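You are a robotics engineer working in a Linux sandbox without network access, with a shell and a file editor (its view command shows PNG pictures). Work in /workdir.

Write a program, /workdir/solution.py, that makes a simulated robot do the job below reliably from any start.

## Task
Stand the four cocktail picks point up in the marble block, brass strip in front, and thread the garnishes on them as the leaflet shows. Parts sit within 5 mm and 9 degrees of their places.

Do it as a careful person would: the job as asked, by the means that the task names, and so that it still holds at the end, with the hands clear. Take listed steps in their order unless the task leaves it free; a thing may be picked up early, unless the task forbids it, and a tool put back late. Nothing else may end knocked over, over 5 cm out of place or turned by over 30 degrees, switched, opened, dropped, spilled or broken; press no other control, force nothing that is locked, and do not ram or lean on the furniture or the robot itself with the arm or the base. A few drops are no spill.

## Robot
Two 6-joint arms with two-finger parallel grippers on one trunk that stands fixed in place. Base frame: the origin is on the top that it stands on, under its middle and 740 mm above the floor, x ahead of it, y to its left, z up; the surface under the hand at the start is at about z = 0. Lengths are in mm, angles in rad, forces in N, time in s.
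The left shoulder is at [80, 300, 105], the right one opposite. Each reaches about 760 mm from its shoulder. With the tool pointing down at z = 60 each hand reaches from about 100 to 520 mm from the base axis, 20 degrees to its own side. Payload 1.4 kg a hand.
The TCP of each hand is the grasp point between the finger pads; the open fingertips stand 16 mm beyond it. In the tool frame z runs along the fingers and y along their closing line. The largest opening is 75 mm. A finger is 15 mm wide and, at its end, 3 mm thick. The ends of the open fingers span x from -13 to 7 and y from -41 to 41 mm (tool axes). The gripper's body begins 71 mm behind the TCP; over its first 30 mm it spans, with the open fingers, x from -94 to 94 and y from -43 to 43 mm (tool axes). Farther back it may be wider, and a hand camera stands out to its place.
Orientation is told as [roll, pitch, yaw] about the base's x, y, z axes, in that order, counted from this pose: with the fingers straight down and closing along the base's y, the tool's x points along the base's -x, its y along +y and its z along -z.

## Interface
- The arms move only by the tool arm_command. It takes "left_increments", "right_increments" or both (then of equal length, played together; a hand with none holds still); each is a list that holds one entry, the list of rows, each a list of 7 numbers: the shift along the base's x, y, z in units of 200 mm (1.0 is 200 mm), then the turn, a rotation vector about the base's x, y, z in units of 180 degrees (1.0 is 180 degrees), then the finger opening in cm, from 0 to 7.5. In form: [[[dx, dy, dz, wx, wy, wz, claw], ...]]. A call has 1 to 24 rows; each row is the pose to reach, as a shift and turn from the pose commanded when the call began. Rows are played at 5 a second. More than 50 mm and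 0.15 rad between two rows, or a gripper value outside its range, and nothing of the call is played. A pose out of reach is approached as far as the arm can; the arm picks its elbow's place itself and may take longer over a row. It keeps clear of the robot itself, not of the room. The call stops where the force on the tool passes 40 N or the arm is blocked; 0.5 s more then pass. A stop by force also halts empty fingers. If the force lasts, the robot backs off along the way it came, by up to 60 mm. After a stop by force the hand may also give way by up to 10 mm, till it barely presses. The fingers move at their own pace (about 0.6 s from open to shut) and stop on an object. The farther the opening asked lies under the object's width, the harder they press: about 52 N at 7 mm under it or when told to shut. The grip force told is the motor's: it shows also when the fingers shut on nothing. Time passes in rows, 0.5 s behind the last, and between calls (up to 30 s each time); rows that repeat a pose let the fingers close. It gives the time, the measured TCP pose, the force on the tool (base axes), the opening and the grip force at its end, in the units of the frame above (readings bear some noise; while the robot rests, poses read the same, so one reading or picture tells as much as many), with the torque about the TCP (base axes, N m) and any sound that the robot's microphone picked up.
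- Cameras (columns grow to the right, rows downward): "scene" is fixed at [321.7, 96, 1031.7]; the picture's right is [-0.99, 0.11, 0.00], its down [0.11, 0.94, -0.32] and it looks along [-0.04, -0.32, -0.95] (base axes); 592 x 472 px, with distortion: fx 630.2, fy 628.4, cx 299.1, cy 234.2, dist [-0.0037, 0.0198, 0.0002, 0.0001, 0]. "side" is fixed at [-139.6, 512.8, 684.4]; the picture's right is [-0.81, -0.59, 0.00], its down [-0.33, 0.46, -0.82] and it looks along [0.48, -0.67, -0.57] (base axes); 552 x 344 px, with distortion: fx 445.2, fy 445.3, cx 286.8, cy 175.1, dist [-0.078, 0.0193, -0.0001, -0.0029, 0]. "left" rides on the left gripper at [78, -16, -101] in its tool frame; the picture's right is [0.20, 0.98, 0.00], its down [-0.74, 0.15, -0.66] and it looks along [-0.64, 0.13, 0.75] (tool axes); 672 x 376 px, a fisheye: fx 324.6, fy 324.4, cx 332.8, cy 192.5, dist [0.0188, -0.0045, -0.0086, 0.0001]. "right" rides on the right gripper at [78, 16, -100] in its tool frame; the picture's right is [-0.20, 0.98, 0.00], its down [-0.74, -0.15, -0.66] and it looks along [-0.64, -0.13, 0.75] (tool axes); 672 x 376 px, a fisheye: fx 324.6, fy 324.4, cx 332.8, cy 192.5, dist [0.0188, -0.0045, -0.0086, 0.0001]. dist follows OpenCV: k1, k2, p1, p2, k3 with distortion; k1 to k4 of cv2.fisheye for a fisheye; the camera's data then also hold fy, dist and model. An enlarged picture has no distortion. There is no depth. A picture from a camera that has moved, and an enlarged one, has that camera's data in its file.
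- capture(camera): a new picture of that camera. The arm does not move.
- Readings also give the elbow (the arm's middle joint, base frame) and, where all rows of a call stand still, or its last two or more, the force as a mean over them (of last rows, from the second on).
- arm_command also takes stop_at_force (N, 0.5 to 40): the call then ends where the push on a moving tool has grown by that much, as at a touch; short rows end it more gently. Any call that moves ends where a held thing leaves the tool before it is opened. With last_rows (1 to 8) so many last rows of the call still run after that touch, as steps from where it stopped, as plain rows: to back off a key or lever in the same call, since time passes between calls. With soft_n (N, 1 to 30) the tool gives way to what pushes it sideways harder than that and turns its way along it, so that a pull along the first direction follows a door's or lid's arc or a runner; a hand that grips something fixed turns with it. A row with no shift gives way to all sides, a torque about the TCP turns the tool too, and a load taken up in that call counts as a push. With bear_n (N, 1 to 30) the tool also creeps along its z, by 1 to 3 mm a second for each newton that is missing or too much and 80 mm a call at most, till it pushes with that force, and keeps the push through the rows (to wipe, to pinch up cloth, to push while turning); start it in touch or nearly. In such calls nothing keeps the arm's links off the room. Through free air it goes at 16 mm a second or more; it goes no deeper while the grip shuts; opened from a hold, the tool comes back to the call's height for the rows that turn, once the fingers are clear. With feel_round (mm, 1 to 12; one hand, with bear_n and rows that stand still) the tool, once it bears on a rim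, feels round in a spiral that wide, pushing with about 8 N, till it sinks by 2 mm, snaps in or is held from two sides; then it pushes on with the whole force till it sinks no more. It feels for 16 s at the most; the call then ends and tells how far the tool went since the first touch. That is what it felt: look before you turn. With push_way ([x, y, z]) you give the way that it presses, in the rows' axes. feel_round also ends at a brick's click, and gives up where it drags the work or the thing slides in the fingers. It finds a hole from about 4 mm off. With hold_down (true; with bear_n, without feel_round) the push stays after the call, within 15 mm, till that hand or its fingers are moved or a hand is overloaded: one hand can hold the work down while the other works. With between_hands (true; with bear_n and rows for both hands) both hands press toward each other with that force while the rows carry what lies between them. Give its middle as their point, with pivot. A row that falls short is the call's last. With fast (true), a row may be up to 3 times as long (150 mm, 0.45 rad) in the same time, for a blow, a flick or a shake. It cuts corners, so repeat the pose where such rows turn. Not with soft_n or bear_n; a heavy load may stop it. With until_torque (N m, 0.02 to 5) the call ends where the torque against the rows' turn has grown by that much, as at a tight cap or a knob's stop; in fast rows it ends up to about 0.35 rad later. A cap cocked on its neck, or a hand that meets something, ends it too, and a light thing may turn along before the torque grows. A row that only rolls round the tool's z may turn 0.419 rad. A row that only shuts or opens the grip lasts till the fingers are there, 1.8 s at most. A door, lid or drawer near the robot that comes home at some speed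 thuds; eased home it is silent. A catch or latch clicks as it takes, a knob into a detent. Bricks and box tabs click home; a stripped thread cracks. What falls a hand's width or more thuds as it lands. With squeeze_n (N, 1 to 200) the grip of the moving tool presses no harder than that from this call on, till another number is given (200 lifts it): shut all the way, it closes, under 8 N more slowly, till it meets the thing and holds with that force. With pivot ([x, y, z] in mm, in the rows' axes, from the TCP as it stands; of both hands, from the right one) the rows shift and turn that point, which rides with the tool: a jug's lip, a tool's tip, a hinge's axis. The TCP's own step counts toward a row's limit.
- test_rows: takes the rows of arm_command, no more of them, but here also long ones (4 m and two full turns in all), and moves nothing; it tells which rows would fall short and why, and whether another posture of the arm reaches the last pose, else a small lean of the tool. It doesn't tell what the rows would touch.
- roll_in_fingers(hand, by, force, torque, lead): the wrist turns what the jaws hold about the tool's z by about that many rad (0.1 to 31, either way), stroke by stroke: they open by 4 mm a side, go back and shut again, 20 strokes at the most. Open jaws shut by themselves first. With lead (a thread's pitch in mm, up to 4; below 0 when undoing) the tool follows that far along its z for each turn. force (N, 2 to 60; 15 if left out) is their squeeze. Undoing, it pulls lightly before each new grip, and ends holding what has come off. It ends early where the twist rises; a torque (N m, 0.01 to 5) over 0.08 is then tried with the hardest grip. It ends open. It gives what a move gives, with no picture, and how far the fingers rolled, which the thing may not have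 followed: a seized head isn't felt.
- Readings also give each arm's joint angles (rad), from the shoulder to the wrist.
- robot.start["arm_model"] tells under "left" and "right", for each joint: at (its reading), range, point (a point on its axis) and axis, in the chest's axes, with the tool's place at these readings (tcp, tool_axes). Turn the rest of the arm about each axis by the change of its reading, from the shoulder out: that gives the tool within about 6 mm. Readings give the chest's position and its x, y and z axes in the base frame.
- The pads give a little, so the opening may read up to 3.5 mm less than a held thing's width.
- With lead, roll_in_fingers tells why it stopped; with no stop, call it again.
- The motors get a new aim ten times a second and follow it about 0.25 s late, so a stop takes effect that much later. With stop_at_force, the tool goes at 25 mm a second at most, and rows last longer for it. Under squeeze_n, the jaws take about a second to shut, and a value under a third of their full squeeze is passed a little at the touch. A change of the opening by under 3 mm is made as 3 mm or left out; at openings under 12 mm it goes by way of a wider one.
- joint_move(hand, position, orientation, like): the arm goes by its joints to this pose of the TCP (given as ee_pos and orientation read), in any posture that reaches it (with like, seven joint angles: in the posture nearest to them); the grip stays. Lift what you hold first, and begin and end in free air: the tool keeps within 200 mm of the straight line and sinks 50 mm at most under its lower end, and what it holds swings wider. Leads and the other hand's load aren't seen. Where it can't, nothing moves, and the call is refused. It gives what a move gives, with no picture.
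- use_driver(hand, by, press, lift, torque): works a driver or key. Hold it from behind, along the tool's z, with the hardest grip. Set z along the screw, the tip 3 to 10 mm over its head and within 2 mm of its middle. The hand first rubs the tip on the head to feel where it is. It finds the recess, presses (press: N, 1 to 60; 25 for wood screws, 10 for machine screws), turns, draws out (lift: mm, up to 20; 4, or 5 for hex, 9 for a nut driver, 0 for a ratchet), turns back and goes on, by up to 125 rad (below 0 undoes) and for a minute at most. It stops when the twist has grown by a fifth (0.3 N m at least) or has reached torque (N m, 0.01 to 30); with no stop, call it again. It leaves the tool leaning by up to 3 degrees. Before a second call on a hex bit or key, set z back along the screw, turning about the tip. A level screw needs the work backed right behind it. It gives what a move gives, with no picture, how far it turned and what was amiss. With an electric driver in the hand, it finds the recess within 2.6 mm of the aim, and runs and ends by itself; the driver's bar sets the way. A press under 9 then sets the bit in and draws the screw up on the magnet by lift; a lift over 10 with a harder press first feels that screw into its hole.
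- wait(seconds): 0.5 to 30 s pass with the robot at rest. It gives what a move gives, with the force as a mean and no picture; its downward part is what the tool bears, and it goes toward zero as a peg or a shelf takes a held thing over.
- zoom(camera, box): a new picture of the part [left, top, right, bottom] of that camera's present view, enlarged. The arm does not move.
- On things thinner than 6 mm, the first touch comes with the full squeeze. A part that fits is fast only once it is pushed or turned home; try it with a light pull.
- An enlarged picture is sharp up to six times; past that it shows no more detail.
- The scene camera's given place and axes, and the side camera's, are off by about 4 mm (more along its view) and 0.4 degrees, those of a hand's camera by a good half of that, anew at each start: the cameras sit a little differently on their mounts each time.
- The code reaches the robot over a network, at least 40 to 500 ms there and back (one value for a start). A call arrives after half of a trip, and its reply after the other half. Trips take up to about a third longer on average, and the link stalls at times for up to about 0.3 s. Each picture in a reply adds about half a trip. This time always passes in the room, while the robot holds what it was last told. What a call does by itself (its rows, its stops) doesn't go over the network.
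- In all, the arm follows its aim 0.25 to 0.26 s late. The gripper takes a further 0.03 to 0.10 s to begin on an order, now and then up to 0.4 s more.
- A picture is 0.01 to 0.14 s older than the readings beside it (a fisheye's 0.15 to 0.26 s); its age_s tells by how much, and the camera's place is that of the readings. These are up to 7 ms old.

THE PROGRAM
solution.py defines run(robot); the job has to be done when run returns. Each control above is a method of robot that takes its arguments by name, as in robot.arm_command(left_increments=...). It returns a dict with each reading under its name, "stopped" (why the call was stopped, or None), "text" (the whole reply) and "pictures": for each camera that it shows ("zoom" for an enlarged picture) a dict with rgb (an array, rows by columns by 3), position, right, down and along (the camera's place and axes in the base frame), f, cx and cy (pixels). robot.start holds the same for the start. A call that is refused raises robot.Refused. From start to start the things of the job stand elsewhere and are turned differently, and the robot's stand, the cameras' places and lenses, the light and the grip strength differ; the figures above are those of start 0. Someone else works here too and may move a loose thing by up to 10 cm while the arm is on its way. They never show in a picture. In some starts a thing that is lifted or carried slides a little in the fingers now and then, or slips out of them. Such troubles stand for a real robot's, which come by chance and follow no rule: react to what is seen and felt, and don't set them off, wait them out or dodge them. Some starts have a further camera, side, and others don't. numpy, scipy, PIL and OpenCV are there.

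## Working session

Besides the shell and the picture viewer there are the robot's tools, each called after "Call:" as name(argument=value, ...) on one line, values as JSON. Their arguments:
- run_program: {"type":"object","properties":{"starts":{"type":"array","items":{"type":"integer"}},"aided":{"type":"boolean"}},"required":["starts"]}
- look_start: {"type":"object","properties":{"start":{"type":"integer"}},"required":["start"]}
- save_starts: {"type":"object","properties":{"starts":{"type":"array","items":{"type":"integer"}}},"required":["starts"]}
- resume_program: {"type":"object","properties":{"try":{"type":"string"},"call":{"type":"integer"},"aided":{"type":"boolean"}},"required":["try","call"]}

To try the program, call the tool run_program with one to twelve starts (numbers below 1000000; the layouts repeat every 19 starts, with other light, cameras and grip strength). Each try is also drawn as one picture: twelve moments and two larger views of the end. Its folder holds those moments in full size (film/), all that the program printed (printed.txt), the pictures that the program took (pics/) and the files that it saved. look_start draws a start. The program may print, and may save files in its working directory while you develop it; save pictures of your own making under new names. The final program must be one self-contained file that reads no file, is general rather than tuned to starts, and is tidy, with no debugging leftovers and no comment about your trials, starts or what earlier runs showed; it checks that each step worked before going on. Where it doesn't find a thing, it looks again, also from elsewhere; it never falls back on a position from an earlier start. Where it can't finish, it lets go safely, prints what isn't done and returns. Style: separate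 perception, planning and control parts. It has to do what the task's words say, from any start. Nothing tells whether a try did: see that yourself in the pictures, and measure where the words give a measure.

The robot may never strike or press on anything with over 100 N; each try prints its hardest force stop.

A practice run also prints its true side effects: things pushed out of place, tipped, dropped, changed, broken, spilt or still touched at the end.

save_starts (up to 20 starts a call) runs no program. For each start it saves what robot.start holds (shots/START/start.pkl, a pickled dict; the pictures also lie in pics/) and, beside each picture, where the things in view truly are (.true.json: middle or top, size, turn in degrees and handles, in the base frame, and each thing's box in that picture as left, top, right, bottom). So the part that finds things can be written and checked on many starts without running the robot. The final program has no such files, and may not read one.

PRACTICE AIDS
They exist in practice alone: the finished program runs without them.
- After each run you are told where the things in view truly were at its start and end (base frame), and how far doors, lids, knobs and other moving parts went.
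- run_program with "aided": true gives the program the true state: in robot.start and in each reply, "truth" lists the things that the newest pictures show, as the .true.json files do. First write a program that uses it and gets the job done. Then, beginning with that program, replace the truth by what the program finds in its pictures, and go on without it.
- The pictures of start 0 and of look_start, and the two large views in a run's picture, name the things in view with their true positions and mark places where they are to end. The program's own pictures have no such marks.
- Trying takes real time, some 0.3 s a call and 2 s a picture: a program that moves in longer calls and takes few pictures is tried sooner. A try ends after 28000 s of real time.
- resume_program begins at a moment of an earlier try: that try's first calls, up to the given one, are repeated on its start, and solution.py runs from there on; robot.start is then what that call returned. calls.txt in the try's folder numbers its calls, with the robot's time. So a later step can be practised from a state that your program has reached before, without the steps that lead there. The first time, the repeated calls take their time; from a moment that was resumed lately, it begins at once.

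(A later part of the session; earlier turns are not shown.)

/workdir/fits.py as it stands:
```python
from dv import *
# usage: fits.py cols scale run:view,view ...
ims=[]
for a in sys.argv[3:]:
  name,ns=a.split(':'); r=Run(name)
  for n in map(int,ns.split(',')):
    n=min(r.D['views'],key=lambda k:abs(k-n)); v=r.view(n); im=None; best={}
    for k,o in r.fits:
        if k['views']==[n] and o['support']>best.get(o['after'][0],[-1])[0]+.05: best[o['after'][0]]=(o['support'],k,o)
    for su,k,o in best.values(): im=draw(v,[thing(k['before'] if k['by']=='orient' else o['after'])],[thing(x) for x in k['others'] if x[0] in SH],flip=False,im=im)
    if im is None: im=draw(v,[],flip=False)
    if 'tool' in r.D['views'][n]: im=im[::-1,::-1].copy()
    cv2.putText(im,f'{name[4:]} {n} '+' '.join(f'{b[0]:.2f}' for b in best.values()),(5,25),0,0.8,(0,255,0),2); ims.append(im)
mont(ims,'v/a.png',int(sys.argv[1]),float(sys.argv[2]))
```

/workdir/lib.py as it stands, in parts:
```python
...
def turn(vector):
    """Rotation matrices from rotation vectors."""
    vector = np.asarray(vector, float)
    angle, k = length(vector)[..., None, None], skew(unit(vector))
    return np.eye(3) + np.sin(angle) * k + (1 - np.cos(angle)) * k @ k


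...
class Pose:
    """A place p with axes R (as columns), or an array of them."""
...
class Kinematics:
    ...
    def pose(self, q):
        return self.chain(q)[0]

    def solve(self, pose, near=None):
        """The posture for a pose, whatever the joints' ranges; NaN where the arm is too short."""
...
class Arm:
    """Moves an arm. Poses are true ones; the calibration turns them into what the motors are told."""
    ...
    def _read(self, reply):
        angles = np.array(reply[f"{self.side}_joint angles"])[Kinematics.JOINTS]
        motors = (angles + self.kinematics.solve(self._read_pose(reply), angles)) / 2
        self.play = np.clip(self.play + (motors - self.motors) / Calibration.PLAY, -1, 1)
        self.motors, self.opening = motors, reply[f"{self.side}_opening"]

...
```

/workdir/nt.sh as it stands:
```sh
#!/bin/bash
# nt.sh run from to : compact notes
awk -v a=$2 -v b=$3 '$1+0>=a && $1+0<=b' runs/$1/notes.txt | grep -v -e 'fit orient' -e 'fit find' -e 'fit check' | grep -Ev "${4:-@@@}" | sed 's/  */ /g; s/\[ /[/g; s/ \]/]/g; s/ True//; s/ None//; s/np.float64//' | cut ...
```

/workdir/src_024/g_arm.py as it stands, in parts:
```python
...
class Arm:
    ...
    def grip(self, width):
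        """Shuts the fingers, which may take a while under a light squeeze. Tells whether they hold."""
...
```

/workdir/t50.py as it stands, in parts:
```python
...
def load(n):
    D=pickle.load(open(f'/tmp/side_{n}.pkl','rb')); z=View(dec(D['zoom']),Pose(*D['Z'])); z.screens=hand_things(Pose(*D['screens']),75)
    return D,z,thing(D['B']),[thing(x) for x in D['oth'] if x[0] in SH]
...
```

```bash
cd /workdir && ./nt.sh 026_start1107 216 240 'fit observe'; ./nt.sh 026_start1107 465 490 'fit observe'; cat dev/probe.py | head -80
```

```text
216 fit remeasu candied ginger 0.84 [455.2 -193. 52.9] d [-0.2 0.7 -0.7] lean [1. 0.6]
216 == TAKE olive [325.9 -262.3 5.6] tilt 29 heading 7
217 glide 1 [454.5 -193.4 148.8] err [-1.5 -0.4 -1.1] F [-3.0, -0.8, -2.1] op 31.8
218 travel 1 [324.4 -262.5 54.6] err [-1.6 -0.5 -1.3] F [-0.6, -1.5, -0.1] op 31.8
219 fit remeasu olive 0.77 [326.2 -261.7 5.3] d [0.4 0.5 -0.3] lean [0. 0.]
220 glide 1 [324.8 -261.9 14.3] err [-2.6 -2. -2.5] F [1.0, -1.3, 1.2] op 31.4
221 fit remeasu olive 0.80 [326.3 -261.9 5.6] d [0. -0.2 0.3] lean [0. 0.]
222 settle 1 [324.8 -262.1 9.6] err [0.3 0.3 -0.] F [0.8, -0.8, 1.5] op 31.4
224 fingers (0,) {} -> 15.5 5.4
225 glide 1 [326.3 -261.6 33.6] err [-1.8 0.3 -1.7] F [-0.6, -0.7, -2.2] op 15.5
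225 == PUT olive heading -7
226 glide 1 [324.5 -261.5 145.7] err [-2.2 0.2 -2.2] F [-1.6, -0.7, -2.1] op 15.5
227 travel 1 [456.3 -255.7 157.6] err [-0.6 -0.5 1.7] F [-3.3, -1.7, -2.9] op 15.5
229 SEAT offset [1.5 -0.3 -0.8] miss [-2.1 -0.1 32.5] held [-1.5 0.5 9.9] -29.4
230 glide 1 [458.5 -255.8 138.7] err [-1. 0.3 -2.] F [2.6, 1.2, 0.9] op 15.5
230 settle 0 [458.5 -255.8 126.7] err [-1. 0.3 10.] F [2.6, 1.2, 0.9] op 15.5
232 SEAT offset [1.3 0. -0.7] miss [-1.1 0.5 9.9] held [-1.4 0.6 9.8] -29.5
233 settle 1 [458.5 -255.9 126.8] err [-0.9 -0.7 10.1] F [2.0, 0.3, 1.3] op 15.5
234 dip 1 116.82006973504099 err [0.6 -1.2 -8.9] F [-1.8, -0.2, 0.4] op 15.5
236 SEAT offset [1.2 -0. -0.8] miss [0.5 -0.9 -8.5] held [-1.2 0.6 9.6] -29.5
237 glide 1 [457.4 -255.8 57.2] err [-0.8 -1.4 -0.2] F [-0.3, 0.3, 1.0] op 15.5
239 fingers ((30.6),) {} -> 30.7 0.0
240 fit remeasu olive 0.43 [456.6 -255. 53.4] d [0.3 0.7 -0.2] lean [-0.2 -1.]
240 == TAKE pineapple cube [253. -122.2 5.] tilt 29 heading 1
465 fit remeasu cherry 0.85 [455.7 -193.4 73.6] d [-0.1 0.4 -0.6] lean [-0.2 0.]
465 == TAKE olive [203.1 -123. 6.5] tilt 29 heading 45
466 glide 1 [455.5 -194. 148.9] err [-1.5 -0.6 -2.5] F [-2.1, -1.0, -3.2] op 36.3
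467 travel 1 [202. -124. 55.5] err [-0.8 -0.7 -2.4] F [0.6, 0.9, 2.4] op 32.2
468 fit remeasu olive 0.92 [202.9 -124. 5.9] d [-0.9 -0.6 -0.6] lean [-0. -0.]
469 glide 1 [201.8 -125.1 14.9] err [-0.6 1.2 -0.7] F [0.4, -0.1, 1.6] op 32.2
470 fit remeasu olive 0.83 [202.2 -123.3 6.6] d [0.1 1. 0.7] lean [-0. -0.]
471 settle 1 [201.2 -124.4 10.6] err [-0.8 0.2 -0.1] F [0.8, -0.4, 0.6] op 32.2
473 fingers (0,) {} -> 17.0 4.8
474 glide 1 [202.1 -123.2 34.6] err [-2.1 -0.2 -0.6] F [1.6, 0.0, -1.4] op 17.0
474 == PUT olive heading -7
475 glide 1 [200.8 -124.8 146.1] err [0.3 0.1 -2.5] F [-0.3, -2.9, -3.0] op 17.0
476 travel 1 [456.7 -255.8 157.4] err [1.6 0.2 -1.2] F [-3.4, -0.8, -1.0] op 17.0
478 SEAT offset [1.1 0.2 -1.2] miss [0.3 0.8 30.1] held [-2.9 0.6 9.5] -28.7
479 glide 1 [458.6 -256. 138.3] err [0.3 -1.9 -1.5] F [0.9, 0.1, 2.3] op 17.0
481 settle 2 [458.6 -256. 126.3] err [-0.6 -0.3 10.2] F [0.8, -0.9, 1.0] op 17.0
483 SEAT offset [1. 0.3 -0.4] miss [-0.6 -0.3 9.5] held [-2.8 0.6 9.4] -28.8
483 settle 0 [458.4 -256. 127.1] err [-0.6 -0.3 9.5] F [0.8, -0.9, 1.0] op 17.0
484 dip 1 117.05235915204346 err [0.3 0.5 -9.9] F [-1.4, 0.2, 0.7] op 17.0
486 SEAT offset [3.5 -0.4 -1.2] miss [0. 0.5 -10.1] held [-4.1 0.4 10.9] -29.0
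487 glide 1 [460.1 -256.6 98.3] err [-0.3 0.4 -2.] F [0.7, 1.0, 1.1] op 17.0
489 fingers ((32.1),) {} -> 32.2 0.0
490 fit remeasu olive 0.72 [458.6 -255.7 93.6] d [1.9 0.3 -1.3] lean [0.3 0.3]
490 == TAKE cherry [208.4 -348.1 5.4] tilt 29 heading -45
def run(robot):
    import time
    job = Job(robot); arm = job.arm; out = []; sgn = [1]
    def cmd(claws, move=0.0, **k):
        sgn[0] *= -1
        r = robot.arm_command(right_increments=[[[0, 0, sgn[0] * move / 200, 0, 0, 0, max(c, 0) / 10] for c in claws]], **k)
        return r['right_opening'], r['right_grasp_force'], r['clock']
    def wait(s):
        r = robot.wait(seconds=s); return r['right_opening'], r['right_grasp_force'], r['clock']
    for rep in range(24):
        mode = rep % 4
        seq = [cmd([60, 60], squeeze_n=1)]
        for i in range(4):
            seq.append(cmd([0], [0.6, 2.0, 2.0, 2.0][mode], squeeze_n=1))
            if mode == 2: time.sleep(1.0)
            if mode == 3 and i < 2: seq.append(wait(0.5))
        out.append((mode, seq))
    pickle.dump(out, open('grip.pkl', 'wb'))
```

```bash
cd /workdir && for r in 021 022 023; do d=$(ls -d runs/${r}_* | head -1); echo "#### $r $(ls $d | tr '\n' ' ')"; awk '/^def run\(robot\)/{n++} n>=2' $d/solution.py | tail -n 48 | cut -c1-190; done
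```

```text
#### 021 calls.txt film film.png grip.pkl log.pkl notes.txt pics printed.txt solution.py 
        LOG.append(('measure', dict(before=plain(thing), views=[v.n for v in views], others=[plain(o) for o in others], by=traceback.extract_stack()[-2].name), dict(after=plain(out), support
        if len(views) == 1 or su > 0.2:
            H = turn(JOB[1].arm.tool.yaw * UP)
            note('  fit', traceback.extract_stack()[-2].name[:7], thing.shape.name, f'{su:.2f}', out.pose.p, 'd', (out.pose.p - thing.pose.p) @ H, 'lean', (out.pose.axis @ H)[:2] / DEG)
        return out, su
    for name in ('glide', 'settle', 'travel', 'fingers', 'dip'):
        def mk(name, f):
            def g(self, *a, **k):
                c = CALLS[0]; r = f(self, *a, **k); last = [l for l in LOG if l[0] == 'arm_command'][-1][2]
                if name == 'fingers': note(' fingers', a, k, '->', self.opening, last['right_grasp_force'])
                elif name in ('settle', 'dip'):
                    if name == 'settle': self.dev_place = a[1]
                    note(' ' + name, CALLS[0] - c, r, a[1], 'err', (self.tool.outward(a[0]) - self.dev_place) @ turn(self.tool.yaw * UP), 'F', last['right_force'], 'op', self.opening)
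                else:
                    pose = [x for x in a if isinstance(x, Pose)][-1]; H = turn(pose.yaw * UP)
                    pt = JOB[1].held.pose.p if JOB[1].held else FINGER_CORNER
                    note(' ' + name, CALLS[0] - c, r, pose.outward(pt), 'err', (self.tool.outward(pt) - pose.outward(pt)) @ H, 'F', last['right_force'], 'op', self.opening)
                return r
            return g
        setattr(Arm, name, mk(name, getattr(Arm, name)))
    ji = Job.__init__
    def jinit(self, robot): JOB.append(self); ji(self, robot)
    Job.__init__ = jinit
    tk = Job.take
    def take(self, thing, hold):
        g = thing.pose @ hold.inverse(); note('== TAKE', thing.shape.name, thing.pose.p, 'tilt', round(np.arccos(-g.R[2, 2]) / DEG), 'heading', round(g.yaw / DEG)); return tk(self, thing, ho
    Job.take = take
    st = Planner.setting
    def setting(self, held, *a):
        r = st(self, held, *a); note('== PUT', held.shape.name, 'heading', round(Pose(0, r @ held.pose.R.T).yaw / DEG)); return r
    Planner.setting = setting
    ti = Scene.take_in
    def take_in(self, survey):
        ti(self, survey); note('== SURVEY', [len(s) for s in self.stacks], [t.shape.name[:3] for t in self.loose])
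    Scene.take_in = take_in
    si = Setback.__init__
    def sinit(self, *a): si(self, *a); note('SETBACK', *a)
    Setback.__init__ = sinit
_wrap()
_run = run
def run(robot):
    JOB.append(Rec(robot)); t = time.time(); c = time.process_time()
    try: _run(JOB[0])
    except Exception: note(traceback.format_exc()); print(traceback.format_exc()[-100:])
    finally:
        pickle.dump(dict(log=LOG, views=VIEWS, errors=JOB[1].calibration.errors, landmarks=JOB[1].calibration.landmarks), open('log.pkl', 'wb'))
        open('notes.txt', 'w').write('\n'.join(NOTE) + '\n')
        print('calls', CALLS[0], 'real', round(time.time() - t), 'cpu', round(time.process_time() - c), 'setbacks', [n.replace(' SETBACK','')[:60] for n in NOTE if 'SETBACK' in n or 'STOPPED
#### 022 calls.txt film film.png grip.pkl log.pkl notes.txt pics printed.txt solution.py 
        LOG.append(('measure', dict(before=plain(thing), views=[v.n for v in views], others=[plain(o) for o in others], by=traceback.extract_stack()[-2].name), dict(after=plain(out), support
        if len(views) == 1 or su > 0.2:
            H = turn(JOB[1].arm.tool.yaw * UP)
            note('  fit', traceback.extract_stack()[-2].name[:7], thing.shape.name, f'{su:.2f}', out.pose.p, 'd', (out.pose.p - thing.pose.p) @ H, 'lean', (out.pose.axis @ H)[:2] / DEG)
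        return out, su
    for name in ('glide', 'settle', 'travel', 'fingers', 'dip'):
        def mk(name, f):
            def g(self, *a, **k):
                c = CALLS[0]; r = f(self, *a, **k); last = [l for l in LOG if l[0] == 'arm_command'][-1][2]
                if name == 'fingers': note(' fingers', a, k, '->', self.opening, last['right_grasp_force'])
                elif name in ('settle', 'dip'):
                    if name == 'settle': self.dev_place = a[1]
                    note(' ' + name, CALLS[0] - c, r, a[1], 'err', (self.tool.outward(a[0]) - self.dev_place) @ turn(self.tool.yaw * UP), 'F', last['right_force'], 'op', self.opening)
                else:
                    pose = [x for x in a if isinstance(x, Pose)][-1]; H = turn(pose.yaw * UP)
                    pt = JOB[1].held.pose.p if JOB[1].held else FINGER_CORNER
                    note(' ' + name, CALLS[0] - c, r, pose.outward(pt), 'err', (self.tool.outward(pt) - pose.outward(pt)) @ H, 'F', last['right_force'], 'op', self.opening)
                return r
            return g
        setattr(Arm, name, mk(name, getattr(Arm, name)))
    ji = Job.__init__
    def jinit(self, robot): JOB.append(self); ji(self, robot)
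    Job.__init__ = jinit
    tk = Job.take
    def take(self, thing, hold):
        g = thing.pose @ hold.inverse(); note('== TAKE', thing.shape.name, thing.pose.p, 'tilt', round(np.arccos(-g.R[2, 2]) / DEG), 'heading', round(g.yaw / DEG)); return tk(self, thing, ho
    Job.take = take
    st = Planner.setting
    def setting(self, held, *a):
        r = st(self, held, *a); note('== PUT', held.shape.name, 'heading', round(Pose(0, r @ held.pose.R.T).yaw / DEG)); return r
    Planner.setting = setting
    ti = Scene.take_in
    def take_in(self, survey):
        ti(self, survey); note('== SURVEY', [len(s) for s in self.stacks], [t.shape.name[:3] for t in self.loose])
    Scene.take_in = take_in
    si = Setback.__init__
    def sinit(self, *a): si(self, *a); note('SETBACK', *a)
    Setback.__init__ = sinit
_wrap()
_run = run
def run(robot):
    JOB.append(Rec(robot)); t = time.time(); c = time.process_time()
    try: _run(JOB[0])
    except Exception: note(traceback.format_exc()); print(traceback.format_exc()[-100:])
    finally:
        pickle.dump(dict(log=LOG, views=VIEWS, errors=JOB[1].calibration.errors, landmarks=JOB[1].calibration.landmarks), open('log.pkl', 'wb'))
        open('notes.txt', 'w').write('\n'.join(NOTE) + '\n')
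        print('calls', CALLS[0], 'real', round(time.time() - t), 'cpu', round(time.process_time() - c), 'setbacks', [n.replace(' SETBACK','')[:60] for n in NOTE if 'SETBACK' in n or 'STOPPED
#### 023 calls.txt film film.png grip.pkl log.pkl notes.txt pics printed.txt solution.py 
        LOG.append(('measure', dict(before=plain(thing), views=[v.n for v in views], others=[plain(o) for o in others], by=traceback.extract_stack()[-2].name), dict(after=plain(out), support
        if len(views) == 1 or su > 0.2:
            H = turn(JOB[1].arm.tool.yaw * UP)
            note('  fit', traceback.extract_stack()[-2].name[:7], thing.shape.name, f'{su:.2f}', out.pose.p, 'd', (out.pose.p - thing.pose.p) @ H, 'lean', (out.pose.axis @ H)[:2] / DEG)
        return out, su
    for name in ('glide', 'settle', 'travel', 'fingers', 'dip'):
        def mk(name, f):
            def g(self, *a, **k):
                c = CALLS[0]; r = f(self, *a, **k); last = [l for l in LOG if l[0] == 'arm_command'][-1][2]
                if name == 'fingers': note(' fingers', a, k, '->', self.opening, last['right_grasp_force'])
                elif name in ('settle', 'dip'):
                    if name == 'settle': self.dev_place = a[1]
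                    note(' ' + name, CALLS[0] - c, r, a[1], 'err', (self.tool.outward(a[0]) - self.dev_place) @ turn(self.tool.yaw * UP), 'F', last['right_force'], 'op', self.opening)
                else:
                    pose = [x for x in a if isinstance(x, Pose)][-1]; H = turn(pose.yaw * UP)
                    pt = JOB[1].held.pose.p if JOB[1].held else FINGER_CORNER
                    note(' ' + name, CALLS[0] - c, r, pose.outward(pt), 'err', (self.tool.outward(pt) - pose.outward(pt)) @ H, 'F', last['right_force'], 'op', self.opening)
                return r
            return g
        setattr(Arm, name, mk(name, getattr(Arm, name)))
    ji = Job.__init__
    def jinit(self, robot): JOB.append(self); ji(self, robot)
    Job.__init__ = jinit
    tk = Job.take
    def take(self, thing, hold):
        g = thing.pose @ hold.inverse(); note('== TAKE', thing.shape.name, thing.pose.p, 'tilt', round(np.arccos(-g.R[2, 2]) / DEG), 'heading', round(g.yaw / DEG)); return tk(self, thing, ho
    Job.take = take
    st = Planner.setting
    def setting(self, held, *a):
        r = st(self, held, *a); note('== PUT', held.shape.name, 'heading', round(Pose(0, r @ held.pose.R.T).yaw / DEG)); return r
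    Planner.setting = setting
    ti = Scene.take_in
    def take_in(self, survey):
        ti(self, survey); note('== SURVEY', [len(s) for s in self.stacks], [t.shape.name[:3] for t in self.loose])
    Scene.take_in = take_in
    si = Setback.__init__
    def sinit(self, *a): si(self, *a); note('SETBACK', *a)
    Setback.__init__ = sinit
_wrap()
_run = run
def run(robot):
    JOB.append(Rec(robot)); t = time.time(); c = time.process_time()
    try: _run(JOB[0])
    except Exception: note(traceback.format_exc()); print(traceback.format_exc()[-100:])
    finally:
        pickle.dump(dict(log=LOG, views=VIEWS, errors=JOB[1].calibration.errors, landmarks=JOB[1].calibration.landmarks), open('log.pkl', 'wb'))
        open('notes.txt', 'w').write('\n'.join(NOTE) + '\n')
        print('calls', CALLS[0], 'real', round(time.time() - t), 'cpu', round(time.process_time() - c), 'setbacks', [n.replace(' SETBACK','')[:60] for n in NOTE if 'SETBACK' in n or 'STOPPED
```

```bash
cd /workdir && for r in 022 023; do d=$(ls -d runs/${r}_* | head -1); echo "#### $r"; n=$(grep -n "grip.pkl" $d/solution.py | head -1 | cut -d: -f1); sed -n "$((n-38)),$((n))p" $d/solution.py | cut -c1-190; done; grep -l grip.pkl t*.py
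```

```text
#### 022
        if shape is not PICK:
            arm.settle(self.held.pose.p, scene.goal(seat).p + 3 * UP, 1.0)
        arm.fingers(free_opening(shape) - 2)
        self.held = None
        scene.stacks[seat].append(self.remeasure(Thing(shape, scene.goal(seat)), 1.5, 1.0, scene.things(), 0.04))


def run(robot):
    job = Job(robot)
    job.run()
    job.rise()
    for seat, shape in job.scene.missing():
        print(f"Not done: the {shape.name} at seat {seat + 1}")


def run(robot):
    job = Job(robot); job.post_lookout = lambda: None
    job.survey()
    arm = job.arm; out = []
    S = [('P200', 0.8, 2.4, 200), ('P6', 0.8, 2.4, 6), ('S0.8', 0.8, 99, 1), ('P200b', 1.4, 1.8, 200)]
    k0 = int(robot.start['pictures']['scene']['rgb'].sum())
    def cmd(claws, **k):
        r = robot.arm_command(right_increments=[[[0, 0, 0, 0, 0, 0, max(c, 0) / 10] for c in claws]], **k); arm._read(r)
        return r['right_opening'], r['right_grasp_force'], r['clock']
    for i, shape in enumerate((ORANGE, LIME, ORANGE, CHERRY, OLIVE, ONION, PINEAPPLE)):
        name, pre, under, sq = S[(k0 + i) % 4]
        if i > 2: pre, under = pre + 0.5, under - 0.5
        def grip(w):
            arm.squeeze = 200; arm.fingers(w + 6)
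            for rep in range(50 if i < 3 else 15):
                o0 = cmd([w + 6, w + pre], squeeze_n=200)
                a = cmd([w - under] * 2, squeeze_n=sq)
                out.append((shape.name + str(i), name, w, o0, a, a))
            cmd([w + 8])
            raise Setback('p')
        arm.grip = grip
        try: job.fetch(1, shape)
        except Setback: NOTE.pop()
    pickle.dump(out, open('grip.pkl', 'wb'))
#### 023
            arm.settle(self.held.pose.p, scene.goal(seat).p + 3 * UP, 1.0)
        arm.fingers(free_opening(shape) - 2)
        self.held = None
        scene.stacks[seat].append(self.remeasure(Thing(shape, scene.goal(seat)), 1.5, 1.0, scene.things(), 0.04))


def run(robot):
    job = Job(robot)
    job.run()
    job.rise()
    for seat, shape in job.scene.missing():
        print(f"Not done: the {shape.name} at seat {seat + 1}")


def run(robot):
    job = Job(robot); job.post_lookout = lambda: None
    job.survey()
    arm = job.arm; out = []
    S = [('N200', 0.7, 200), ('N4', 3.7, 200), ('N1', 0.7, 1)]
    def cmd(claws, dy=0, **k):
        d = dy * arm.tool.R[:, 1] / 200
        r = robot.arm_command(right_increments=[[[*d, 0, 0, 0, max(c, 0) / 10] for c in claws]], **k); arm._read(r)
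        return r['right_opening'], r['right_grasp_force'], r['clock']
    for i, shape in enumerate((ORANGE, LIME, ORANGE)):
        def grip(w):
            arm.squeeze = 200; arm.fingers(w + 10); base = None
            for rep in range(90):
                name, pre, sq = S[rep % 3]
                o0 = cmd([w + pre], squeeze_n=sq)
                a = cmd([0] * 5, squeeze_n=1)
                out.append((shape.name + str(i), name, w, o0, a, a))
                cmd([w + 11], squeeze_n=200)
                if w - a[0] - a[1] / 1.4 > 2.9: break
            arm.aim = arm.aim if not any(l[2].get('stopped') for l in LOG[-270:]) else arm.motors
            raise Setback('p')
        arm.grip = grip
        try: job.fetch(1, shape)
        except Setback: NOTE.pop()
    pickle.dump(out, open('grip.pkl', 'wb'))
t36.py
t41.py
t45.py
```

```bash
cd /workdir && cat > t57.py <<'E'
import pickle,glob,sys,itertools,numpy as np
for d in sorted(glob.glob(f'runs/{sys.argv[1]}*/grip.pkl')):
    out=pickle.load(open(d,'rb')); print(d[5:18])
    for key,g in itertools.groupby(out,lambda o:o[:3]):
        g=list(g); w=key[2]
        print(' ',key[0][:4],key[1],' '.join(f'{w-o[4][0]:.1f}/{o[4][1]:.0f}' for o in g[:int(sys.argv[2])]),'| max',max(round(w-o[4][0],1) for o in g))
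E
python3 t57.py 022 12
```

```text
022_start1003
  oran P200 3.7/5 2.2/3 3.5/5 2.2/2 2.2/2 3.2/4 3.7/5 2.2/2 2.2/2 3.2/4 3.2/4 1.9/2 | max 4.5
  lime P6 2.7/2 2.5/2 3.0/2 2.7/2 2.5/1 3.0/3 2.7/2 2.5/2 3.0/2 4.0/5 2.7/2 2.5/1 | max 4.0
  oran S0.8 2.9/2 50.0/45 50.0/19 50.0/19 50.0/8 50.0/21 50.0/9 50.0/0 50.0/9 50.0/3 50.0/9 50.0/0 | max 50.0
  cher P200b 1.1/0 1.1/1 1.1/0 1.1/0 0.9/0 0.9/0 0.9/0 0.9/0 0.9/0 0.9/0 0.9/0 0.9/0 | max 1.1
  oliv P200 1.5/4 1.3/3 1.5/4 2.6/9 2.6/9 2.6/8 2.6/9 2.6/9 1.5/4 2.6/9 2.6/9 2.3/8 | max 2.6
  pear P6 2.0/2 2.3/4 2.3/1 2.0/0 2.0/1 2.5/4 2.3/1 1.2/0 2.3/0 2.3/0 2.3/0 2.3/0 | max 2.5
  pine S0.8 1.0/5 1.0/6 1.0/6 1.0/6 1.8/4 1.0/6 1.0/6 1.0/5 1.0/6 1.0/6 1.0/6 1.0/6 | max 1.8
022_start1007
  oran P6 2.2/2 4.2/8 2.7/3 2.2/3 2.7/3 2.9/4 2.4/3 2.7/3 3.2/4 4.2/7 2.7/3 2.2/2 | max 4.5
  lime S0.8 2.2/3 2.5/4 2.7/4 2.2/3 2.5/3 2.7/4 2.2/2 2.5/3 2.7/4 2.2/2 1.7/2 2.5/2 | max 5.3
  oran P200b 1.6/0 1.6/0 1.6/0 1.6/0 1.6/0 1.6/0 1.6/0 1.6/0 1.6/0 1.6/0 1.6/0 1.6/0 | max 2.2
  cher P200 1.9/2 1.6/2 2.9/8 1.6/1 1.6/2 2.9/7 1.9/0 1.9/0 1.9/0 1.9/0 1.9/0 1.9/0 | max 2.9
  oliv P6 1.5/3 1.8/5 2.3/9 1.8/4 1.8/4 1.8/5 1.8/5 1.8/5 2.1/5 1.3/2 1.8/4 1.8/5 | max 2.3
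  pear S0.8 1.5/2 2.0/5 2.0/5 2.0/5 2.0/5 2.0/5 2.0/6 2.0/5 2.0/6 2.0/5 2.0/5 1.8/2 | max 2.0
  pine P200b 3.6/34 1.5/0 1.5/0 1.5/0 1.5/0 1.5/0 1.5/0 1.5/0 1.3/0 1.3/0 1.3/0 1.3/0 | max 3.6
022_start101/
  oran P200b 1.9/1 1.6/2 3.2/4 1.9/3 1.6/2 3.2/4 1.9/2 1.6/2 2.2/0 2.2/0 2.2/0 2.2/0 | max 3.2
  lime P200 2.2/3 2.2/3 2.7/5 2.2/3 3.3/6 3.3/6 2.2/1 2.2/0 2.2/0 2.2/0 2.2/0 2.2/0 | max 3.3
  oran P6 2.7/1 2.7/1 2.4/1 3.2/2 2.9/1 2.7/1 2.7/0 3.2/2 2.9/2 2.7/1 4.2/4 2.9/1 | max 4.2
  cher S0.8 4.5/17 4.0/5 4.0/5 4.0/6 2.7/2 4.0/6 4.0/5 4.0/5 3.7/4 2.7/1 4.5/11 4.5/4 | max 4.5
  oliv P200b 2.6/8 1.3/1 1.3/2 1.0/1 1.0/1 1.3/0 1.3/0 1.0/0 1.0/0 1.0/0 1.0/0 1.0/0 | max 2.6
  pear P200 1.0/7 0.7/6 1.0/7 0.7/6 0.7/6 0.7/6 0.7/6 0.7/6 0.7/6 0.7/6 0.7/6 0.7/6 | max 1.0
  pine P6 1.0/10 1.5/0 1.5/0 1.5/0 2.6/1 2.6/0 1.8/0 2.6/0 2.6/0 2.6/0 1.8/0 2.6/0 | max 2.6
022_start1020
  oran P6 2.6/2 2.3/3 2.6/3 3.8/5 2.3/2 4.9/6 2.3/2 2.6/0 2.6/0 2.6/0 3.4/0 3.4/0 | max 4.9
  lime S0.8 2.4/3 2.8/4 2.4/3 2.8/3 1.3/1 2.0/2 1.7/2 2.0/3 2.8/4 2.8/4 1.7/2 2.8/4 | max 5.7
  oran P200b 1.5/0 1.5/0 1.5/0 1.5/0 1.5/0 1.5/0 1.2/0 1.2/0 1.2/0 1.2/0 1.2/0 1.2/0 | max 2.3
  cher P200 1.6/4 2.3/8 2.3/8 2.3/8 1.6/4 2.3/8 1.6/4 2.3/8 2.3/8 1.6/5 2.3/8 1.6/4 | max 2.3
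  oliv P6 2.6/9 1.9/4 2.2/5 2.2/5 2.6/8 1.9/3 2.2/5 2.2/5 1.9/3 1.9/3 2.6/8 1.9/4 | max 2.6
  pear S0.8 0.6/6 0.6/6 0.6/6 0.6/6 0.6/6 0.6/6 0.6/6 0.6/6 0.6/6 0.6/6 0.6/6 0.6/6 | max 0.6
  pine P200b 0.8/6 0.8/6 0.4/7 0.8/5 0.4/7 0.8/6 0.4/6 0.4/6 0.8/5 0.8/6 0.8/6 0.8/6 | max 0.8
022_start606/
  oran S0.8 1.7/2 3.0/4 2.3/2 2.2/2 2.5/3 2.2/2 2.6/3 3.0/4 2.3/3 2.6/4 3.0/4 2.3/2 | max 3.0
  lime P200b 1.7/2 2.6/4 2.6/4 1.4/0 1.4/0 1.4/0 1.4/0 1.4/0 1.4/0 1.4/0 1.4/0 1.4/0 | max 2.6
  oran P200 2.2/2 3.0/3 3.1/4 3.3/5 3.1/4 3.3/4 3.1/4 3.1/4 3.4/4 3.0/4 3.3/4 3.0/4 | max 3.4
  cher P6 2.1/3 2.4/4 2.9/6 2.4/4 1.7/3 2.2/4 1.7/3 2.9/7 2.2/4 1.7/2 2.1/3 1.7/2 | max 2.9
  oliv S0.8 3.7/4 2.7/2 3.4/5 2.7/2 2.6/2 3.4/5 4.2/12 3.7/5 3.5/4 3.8/5 3.2/2 2.9/1 | max 4.3
  pear P200b 1.5/12 2.0/46 1.5/11 2.0/46 1.5/12 0.8/3 1.5/11 0.8/4 2.0/50 1.5/11 1.5/11 2.0/46 | max 2.0
  pine P200 0.8/8 0.8/8 1.0/12 1.0/13 1.0/12 1.0/14 1.0/11 1.1/13 1.0/11 1.1/12 1.0/12 1.0/12 | max 1.1
```

```bash
cd /workdir && cat > t58.py <<'E'
import re,glob,sys,numpy as np,cv2
W={'cherry':22.7,'olive':20,'pearl onion':21,'orange wheel':50,'lime wheel':42,'candied ginger':18,'pineapple cube':20}
D={k:[] for k in W}
for d in sorted(sum((glob.glob(f'runs/{a}*/notes.txt') for a in sys.argv[1:]),[])):
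    for l in open(d):
        m=re.search(r'== TAKE ([a-z ]+) \[',l)
        if m: name=m.group(1)
        m=re.search(r' op (\S+)',l)
        if m: op=float(m.group(1))
        m=re.search(r'fingers \(0,.*-> (\S+) (\S+)',l)
        if m and name!='pick': D[name].append((op-W[name],W[name]-float(m.group(1)),float(m.group(2))))
img=np.full((900,1400,3),255,np.uint8)
for i,k in enumerate(['cherry','olive','orange wheel','lime wheel']):
    x0,y0=(i%2)*700+40,(i//2)*450+420
    cv2.putText(img,k,(x0,y0-400),0,.6,(0,0,0))
    for x in range(10,19): cv2.line(img,(x0+(x-10)*80,y0),(x0+(x-10)*80,y0-390),(220,220,220)); cv2.putText(img,str(x),(x0+(x-10)*80-8,y0+16),0,.45,(0,0,0))
    for y in range(0,8): cv2.line(img,(x0,y0-y*55),(x0+640,y0-y*55),(220,220,220)); cv2.putText(img,str(y),(x0-18,y0-y*55+4),0,.45,(0,0,0))
    for a,b,f in D[k]: cv2.circle(img,(int(x0+(a-10)*80+np.random.randn()*2),int(y0-min(b,7)*55)),3,(255,0,0) if f<7 else (0,0,255),1)
cv2.imwrite('v/a.png',img)
E
python3 t58.py 014 019 020 025 026
```

```text
(no output)
```

View /workdir/v/a.png

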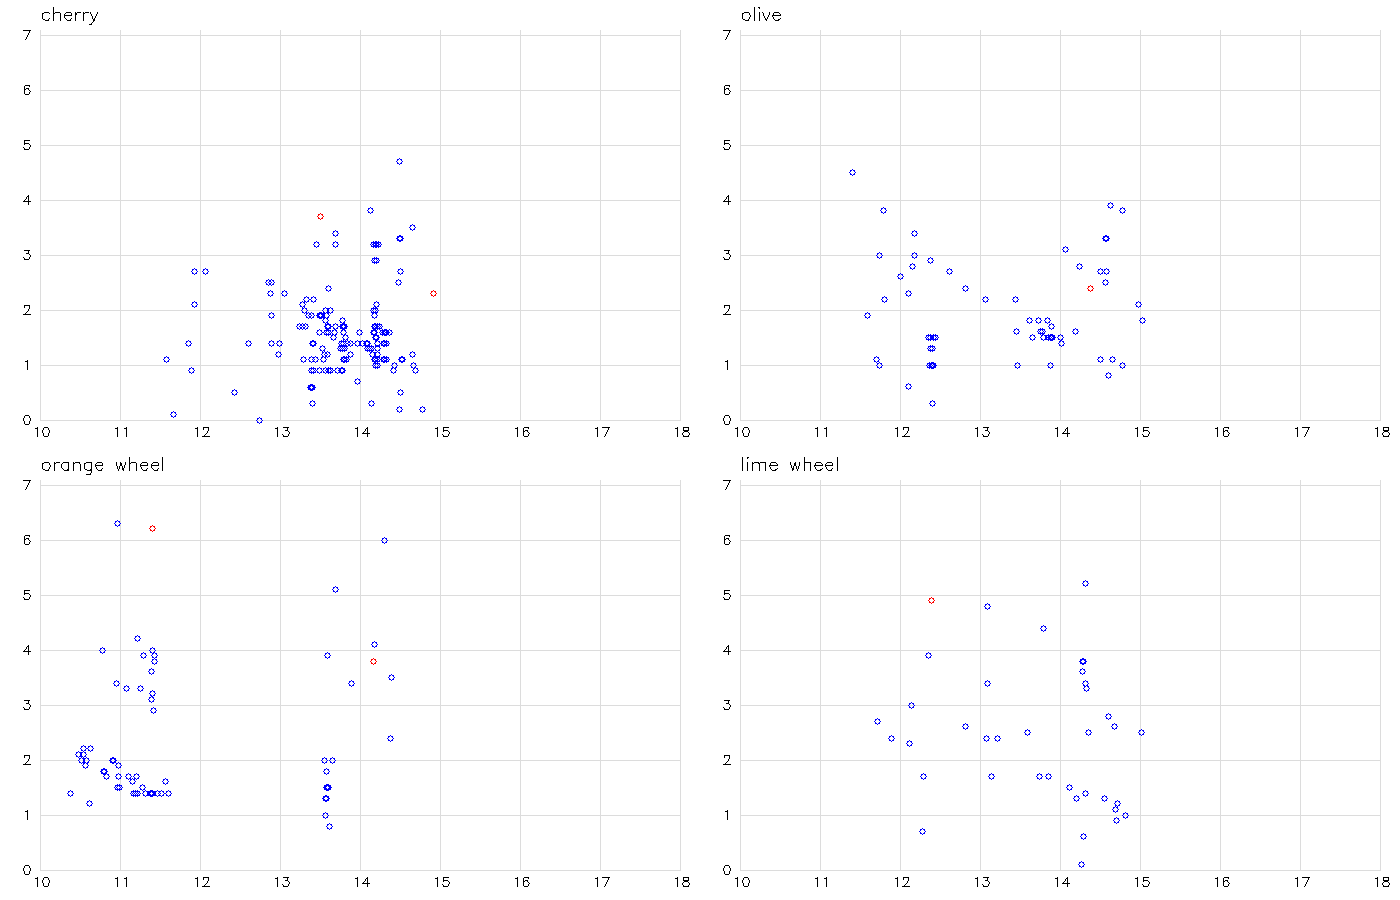

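```bash
cd /workdir && cat > t59.py <<'E'
import pickle,sys,glob
for d in sorted(sum((glob.glob(f'runs/{a}*/log.pkl') for a in sys.argv[1:]),[]))[:7]:
    L=pickle.load(open(d,'rb'))['log']; seq=[]
    for nm,k,r in L:
        if nm!='arm_command' or 'right_increments' not in k: continue
        c=round(k['right_increments'][0][-1][6]*10,1)
        if not seq or seq[-1][0]!=c: seq.append([c,0])
        seq[-1][1]=r['right_opening']
    print(d[5:18],' '.join(f'{b[0]-a[1]:.0f}:{b[1]-b[0]:+.1f}' for a,b in zip(seq[8:],seq[9:]) if b[0]>0))
E
python3 t59.py 026
```

```text
026_start1014 20:+0.0 15:-0.7 15:-0.1 -4:-0.2 14:-0.2 2:+1.0 15:-0.1 2:-1.5 15:+0.3 27:+0.2 12:-0.5 -4:+0.7 15:+0.0 -21:+0.0 14:-0.4 26:-0.5 13:-0.1 -24:-0.7 15:-0.1 1:-0.7 15:+0.0 -2:-0.1 15:-0.4 4:-0.3 15:-0.1
026_start1105 20:+0.0 15:+0.5 15:-0.3 -2:-1.6 14:-0.1 2:-2.1 15:+0.1 1:-0.9 14:-0.6 28:-0.6 12:-0.2 -5:-2.0 15:-0.3 -19:+0.3 15:+0.1 27:+0.2 13:+0.6 -25:-0.2 15:+0.1 1:-0.6 15:-0.3 -1:+0.6 15:+0.1 5:+0.2 15:-0.2
026_start1106 20:+0.0 15:+0.5 15:-0.1 -1:+0.0 14:-0.2 2:-2.4 15:+0.0 15:+0.4 27:+0.4 14:-0.2 -5:-1.2 15:-0.1 -19:+0.4 15:-0.1 27:+0.2 15:-0.1 -24:-0.9 15:+0.1 1:-1.1 15:-0.3 -1:-1.8 15:-0.1 4:-0.5 15:-0.1
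026_start1107 20:+0.2 15:-0.4 15:-0.3 -4:+0.2 14:-0.2 2:+0.8 15:+0.1 3:-0.3 15:+0.0 27:+0.0 12:-0.3 -5:+0.6 15:+0.1 -21:-0.2 -21:-1.4 22:-0.2 15:+0.1 26:+0.0 14:+0.4 -25:-2.3 15:+0.0 2:-1.6 15:-0.4 -2:-1.8 15:+0.1 4:+0.7 15:+0.0
026_start1108 20:+0.2 15:-0.4 15:-0.1 -4:-0.1 14:-0.1 2:-2.3 15:-0.1 15:+0.3 27:+0.4 15:-0.1 -5:-2.1 15:-0.1 -20:+0.6 15:+0.2 26:+0.4 14:-0.3 -24:-1.1 15:-0.1 0:-0.4 15:+0.0 -3:-1.2 15:-0.1 4:-0.2 15:-0.1
026_start1109 20:+0.1 15:-0.5 16:+0.0 -4:+0.1 14:-0.1 2:-2.4 15:+0.0 1:-0.8 14:+0.0 27:+0.0 13:+0.3 -5:-1.7 15:+0.4 -21:+0.4 14:+0.4 26:+0.3 12:-0.5 -24:-1.1 15:-0.3 1:-1.1 15:-0.2 -1:+0.0 15:-0.2 3:+0.0 15:+0.0
026_start1110 20:+0.2 15:+0.5 15:+0.0 -5:+0.6 14:-0.1 2:-2.4 15:+0.1 14:-0.5 28:-0.4 12:-0.2 -5:-2.3 15:-0.2 -19:+0.4 15:+0.4 26:+0.4 14:+0.0 -24:-0.7 15:+0.0 15:-0.1 -2:-1.8 15:-0.1 5:+0.0 15:-0.1
```

```bash
cd /workdir && grep -h 'settle 10' runs/02[56]*/notes.txt | sed 's/  */ /g' | cut -c1-90; cat > t60.py <<'E'
import pickle,sys,numpy as np
from lib import *
np.set_printoptions(precision=1,suppress=True,linewidth=200)
L=[l for l in pickle.load(open(f'runs/{sys.argv[1]}/log.pkl','rb'))['log'] if l[0]!='measure']
class R: start=L[0][2]
arm=Arm(R,'right'); K=arm.kinematics; aim=arm.motors; a,b=int(sys.argv[2]),int(sys.argv[3]); P=K.pose(aim)
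for n,(nm,k,r) in enumerate(L):
    if nm!='arm_command' or 'right_increments' not in k: continue
    row=np.array(k['right_increments'][0][-1]); P=Pose(P.p+200*row[:3],turn(row[3:6]*np.pi)@P.R)
    m0=arm.motors; arm._read(r)
    if a<=n<=b:
        aim=K.solve(P,arm.motors); print(n,'push',(aim-m0)*1e3,'moved',(arm.motors-m0)*1e3)
    if n>b: break
E
python3 t60.py 026_start1106 60 76
```

```text
296 settle 10 False [ 212.5 -120.5 5. ] err [1. 0.6 0.3] F [-0.6, 1.6, 1.3] op 54.4
71 settle 10 False [461.8 -87.2 29.4] err [ 1.5 -0.6 7.2] F [0.7, -0.3, -0.3] op 2.2
137 settle 10 False [ 451.9 -210.2 28.4] err [ 0.7 0.1 12.8] F [-2.2, -1.2, -2.1] op 2.2
162 settle 10 False [ 452.3 -210.8 28.8] err [ 2.1 -0.1 12.6] F [-0.6, 0.0, 1.1] op 2.2
273 settle 10 False [ 453.3 -211.2 27.1] err [-1.4 -0.3 14.7] F [-0.6, 0.4, -0.3] op 2.0
98 settle 10 False [397.6 -26.7 30.6] err [-0.3 0.2 1.3] F [-0.7, -1.0, -0.8] op 2.1
71 settle 10 False [455. -74. 31.4] err [ 2. 1. 11.] F [0.2, -0.5, -0.7] op 2.3
74 settle 10 False [461.6 -87.8 30.8] err [3. 1.8 7.2] F [-1.7, -0.2, -0.8] op 2.2
123 settle 10 False [395.9 -25.3 30.2] err [1.4 0.7 5.5] F [3.3, 4.1, 2.4] op 2.2
296 settle 10 False [396.4 -88.8 122. ] err [ 0.2 -0.4 6.7] F [2.7, 1.8, 2.3] op 18.1
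465 settle 10 False [196. -3.9 6.7] err [ 0.9 -0.4 0.5] F [0.6, 1.6, 0.0] op 35.6
107 settle 10 False [402.6 14.1 31.2] err [-0.8 -0.3 9.4] F [0.7, -0.6, -0.4] op 2.3
446 settle 10 False [404.1 14. 123.4] err [-1.1 -1.1 7.8] F [0.0, 0.3, -0.3] op 21.6
94 settle 10 False [ 390.4 -359.5 73. ] err [0.3 0.3 0.2] F [2.0, -0.5, 1.7] op 22.3
60 push [ -0.5 -27.5  97.8 -95.2  -2.5   0.1] moved [ -2.1 -13.8  86.9 -81.4  -0.7  -0.5]
61 push [  0.9  -8.2   6.5 -24.4   7.3   0.4] moved [ -0.1  -0.3   4.8 -17.9   3.9   1. ]
62 push [ 0.6 -4.8  1.1  7.3  2.  -0.4] moved [ 0.1 -1.1  1.5  3.6 -0.8 -1.1]
65 push [ 0.3 -2.2 -0.3 -5.4  5.9  0.5] moved [-0.2  0.9  1.5 -0.8  0.4 -1.1]
66 push [ 0.3 -1.9 -1.1 -6.4  7.1  1. ] moved [-0.2  0.3 -1.1  0.5  0.4  0.7]
67 push [ 0.3 -1.3  0.  -8.4  8.2  0.2] moved [-0.  -0.3  0.2  0.1 -0.  -0. ]
68 push [ 0.2 -0.6 -0.1 -9.9  9.7  0.1] moved [-1.1  0.2 -0.3  0.1 -0.  -0.1]
69 push [  0.8  -0.5   0.1 -11.5  11.2   0.1] moved [ 1.2 -0.4  5.2 -9.7  4.8  0.8]
70 push [-0.3 -0.1 -3.1  8.  -7.5 -0.4] moved [-1.6 -1.2  0.4  6.9 -7.6 -1. ]
71 push [ 0.8  0.7 -2.1 -7.1  6.1  0.3] moved [ 1.5  1.6 -0.8  0.6  1.6 -0.4]
72 push [ -0.4  -0.6  -0.8 -10.8   2.7   0.4] moved [ 0.3  0.3  0.2 -0.4  0.1  1.3]
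73 push [ -0.4  -0.5  -0.6 -13.1   1.5  -0.5] moved [-0.4 -0.2  0.  -0.1 -1.6 -0.4]
74 push [  0.   -0.2  -0.4 -15.8   6.   -0. ] moved [  2.    0.4   5.8 -14.9   0.9   0.7]
75 push [-1.2 49.4 -3.7 -0.5  3.  -0.5] moved [-0.1 24.3 -8.3  5.2 -0.7 -1.5]
```

```bash
cd /workdir && for s in 1109 1110; do grep -e '== TAKE' runs/026_start$s/notes.txt | awk '{printf "%s:%s ", $1, $4}'; echo; grep -c '== PUT' runs/026_start$s/notes.txt; done; cat dips.py | head -20; python3 dips.py 026 | tail -20
```

```text
42:pick 96:pick 130:pick 160:pick 205:cherry 236:candied 263:olive 303:pineapple 329:orange 360:lime 391:pearl 424:orange 450:cherry 490:cherry 515:olive 541:cherry 
18
42:pick 114:pick 139:pick 175:pick 199:cherry 225:candied 255:olive 290:pineapple 315:orange 341:lime 364:pearl 395:orange 421:cherry 462:cherry 490:olive 516:cherry 
18
import re,sys,glob
import numpy as np
for d in sorted(sum((glob.glob(f'runs/{a}*') for a in sys.argv[1:]),[])):
    L=open(d+'/notes.txt').read().split('\n'); out=[]
    for i,l in enumerate(L):
        if '== PUT' in l: out.append('| '+l.split('PUT ')[1][:3]+l.split()[-1])
        if re.match(r'\d+  dip',l):
            e=[float(x) for x in re.search(r'err \[([^\]]*)',l)[1].split()]
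            out.append('ok' if e[2]<-7 and abs(e[0])<1.5 else f'X{e}')
        if 'fingers (0,)' in l: out.append('{'+' '.join(l.split()[-2:])+'}')
    print(d[5:],' '.join(out))
026_start1014 {2.1 30.8} | pic12 X[-0.8, -0.2, -6.8] {2.1 31.5} | pic5 ok {2.1 31.0} | pic-3 ok {2.1 30.6} | pic-10 ok {21.0 3.4} | che5 ok {17.8 5.3} | can-3 ok {17.5 4.9} | oli-3 ok {19.2 5.1} | pin-3 ok {48.6 0.8} | ora5 ok {40.9 1.8} | lim50 X[2.9, -0.4, -10.5] {20.6 3.3} | pea-3 ok {47.9 2.5} | ora-3 ok {21.0 5.3} | che12 ok {20.6 4.7} | che12 ok {18.5 3.3} | oli-3 ok {21.0 2.7} | che-10 ok
026_start1105 {2.3 31.3} | pic8 ok {2.3 31.7} | pic0 ok {2.3 31.2} | pic-7 ok {2.3 31.2} | pic-7 ok {19.4 4.5} | che8 ok {17.9 2.5} | can0 ok {17.9 5.0} | oli-7 ok {19.8 2.4} | pin0 ok {48.6 0.4} | ora0 ok {39.5 2.8} | lim53 ok {19.0 5.1} | pea-7 ok {48.3 1.5} | ora0 ok {20.9 3.0} | che8 ok {20.5 2.0} | che0 ok {16.7 5.1} | oli-7 ok {21.7 3.9} | che-7 ok
026_start1106 {2.2 31.3} | pic3 X[2.2, 1.5, -1.0] | pic3 | pic3 ok {2.0 31.0} | pic-4 ok {2.0 30.9} | pic-4 ok {2.0 31.4} | pic-12 ok {18.0 4.7} | che3 ok {17.8 5.9} | can-4 ok {19.0 2.7} | oli-4 ok {19.4 6.1} | pin-4 ok {46.8 2.4} | ora-4 ok {39.4 3.3} | lim56 ok {19.2 5.8} | pea-4 ok {45.8 3.6} | ora-4 ok {20.4 3.7} | che3 ok {20.4 6.3} | che3 ok {17.2 5.9} | oli-4 ok {20.8 2.8} | che-12 ok
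026_start1107 {2.2 29.9} | pic1 ok {2.2 30.4} | pic-7 ok {2.2 29.8} | pic-7 ok {2.2 29.9} | pic-14 X[-1.3, -0.4, -1.7] | pic-14 ok {21.5 0.7} | che1 ok {17.8 6.1} | can1 ok {15.5 5.4} | oli-7 ok {19.2 5.8} | pin1 ok {48.5 2.0} | ora-7 ok {40.7 1.1} | lim-52 ok {20.0 2.0} | pea-7 ok {46.6 2.9} | ora1 ok {20.0 3.4} | che1 ok {22.2 1.0} | che1 ok {17.0 4.8} | oli-7 ok {21.5 1.9} | che-14 ok
026_start1108 {2.2 29.4} | pic16 X[-1.4, -0.4, -6.6] {2.2 30.3} | pic1 ok {2.2 29.3} | pic-7 ok {2.2 29.3} | pic-7 ok {20.9 4.8} | che8 ok {17.8 6.2} | can-7 ok {18.9 1.5} | oli-7 ok {19.4 6.0} | pin-7 ok {46.0 4.2} | ora1 ok {39.6 4.5} | lim53 ok {20.2 4.2} | pea-7 ok {46.9 2.3} | ora-7 ok {21.3 4.2} | che16 ok {21.8 1.5} | che1 ok {17.6 4.3} | oli-7 ok {21.3 4.3} | che-7 ok
026_start1109 {2.2 30.3} | pic12 X[1.5, 1.4, -1.1] | pic12 ok {2.2 31.0} | pic5 ok {2.2 30.7} | pic-3 ok {2.2 30.6} | pic-10 X[-1.0, -0.5, -1.1] | pic-10 ok {20.8 3.3} | che12 ok {17.8 5.1} | can-3 X[2.0, 1.4, -9.4] {18.1 4.7} | oli-3 ok {19.4 5.4} | pin-3 ok {48.3 1.2} | ora-3 ok {41.3 1.0} | lim57 ok {20.5 4.7} | pea-3 ok {48.6 1.3} | ora-3 ok {20.8 5.2} | che12 X[0.2, -0.4, -5.9] {20.2 5.6} | che5 ok {18.6 2.3} | oli-3 ok {21.1 3.3} | che-10 ok
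026_start1110 {2.3 31.9} | pic10 X[-1.0, -1.1, -0.8] | pic10 X[-1.6, -0.9, -1.0] | pic10 ok {2.2 31.7} | pic2 ok {2.0 31.4} | pic-5 ok {2.1 31.3} | pic-5 ok {21.6 3.1} | che10 ok {17.8 6.6} | can2 ok {19.0 2.4} | oli-5 ok {19.9 5.2} | pin2 ok {48.8 1.2} | ora-5 ok {39.4 4.1} | lim55 ok {20.3 5.6} | pea-5 ok {47.1 3.3} | ora2 ok {21.6 3.3} | che10 ok {21.3 4.4} | che2 ok {16.6 4.0} | oli-5 ok {21.3 4.1} | che-5 ok
026_start1111 {2.3 29.9} | pic16 X[0.0, 0.1, -7.0] {2.3 30.3} | pic1 ok {2.3 30.1} | pic-6 X[-1.4, -1.1, -1.5] | pic-6 ok {2.3 30.1} | pic-6 ok {20.7 2.8} | che9 ok {17.9 4.9} | can-6 ok {19.4 1.4} | oli-6 ok {19.4 5.0} | pin-6 ok {46.2 3.2} | ora1 X[-1.2, -0.6, -6.9] {40.3 1.3} | lim46 ok {20.3 0.9} | pea-6 ok {48.6 1.4} | ora-6 ok {21.5 3.8} | che16 ok {21.3 3.4} | che1 ok {17.7 2.8} | oli-6 ok {22.0 1.9} | che-6 ok
026_start1112 {2.1 31.4} | pic4 ok {2.1 30.4} | pic-3 ok {2.1 30.7} | pic-3 X[-1.3, -0.9, -0.6] | pic-3 ok {2.1 30.8} | pic-3 ok {20.0 3.7} | che4 ok {17.7 4.8} | can4 ok {16.1 5.3} | oli-3 ok {19.5 5.3} | pin4 ok {48.6 1.2} | ora-3 ok {41.1 1.3} | lim57 ok {19.5 3.2} | pea-3 ok {48.6 1.8} | ora4 ok {19.8 4.2} | che4 ok {21.3 1.3} | che-3 ok {17.4 2.2} | oli-3 ok {21.8 1.2} | che-11 ok
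026_start1113 {2.2 28.2} | pic3 ok {2.2 28.8} | pic3 ok {2.2 27.9} | pic-5 ok {2.2 27.7} | pic-12 ok {21.4 1.3} | che3 ok {17.7 5.5} | can-5 ok {18.9 1.6} | oli-5 ok {19.6 5.5} | pin-5 ok {47.8 1.1} | ora-5 ok {41.0 1.3} | lim55 ok {19.2 5.2} | pea-5 ok {48.5 1.6} | ora-5 ok {20.6 4.8} | che3 ok {20.2 3.9} | che3 ok {18.4 1.4} | oli-5 ok {21.2 5.3} | che-12 ok
```

```bash
cd /workdir && python3 fits.py 2 0.8 026_start1106:58,80 && python3 - <<'E'
import pickle
D=pickle.load(open('/workdir/runs/026_start1106/log.pkl','rb'))
for n in (58,80): print({k:v for k,v in D['views'][n]['picture'].items() if k!='rgb'})
E
```

```text
{'position': array([347.9, -68.1, 212.2]), 'right': array([0.1445, 0.9779, 0.1509]), 'down': array([ 0.3552, -0.1936,  0.9146]), 'along': array([ 0.9236, -0.0785, -0.3753]), 'f': 1241.0, 'cx': 371.6, 'cy': 850.9, 'age_s': 0.164}
{'position': array([350.9, -66.8, 213.2]), 'right': array([0.1434, 0.9769, 0.1587]), 'down': array([ 0.3535, -0.2003,  0.9137]), 'along': array([ 0.9244, -0.075 , -0.3741]), 'f': 1216.0, 'cx': 379.9, 'cy': 835.9, 'age_s': 0.177}
```

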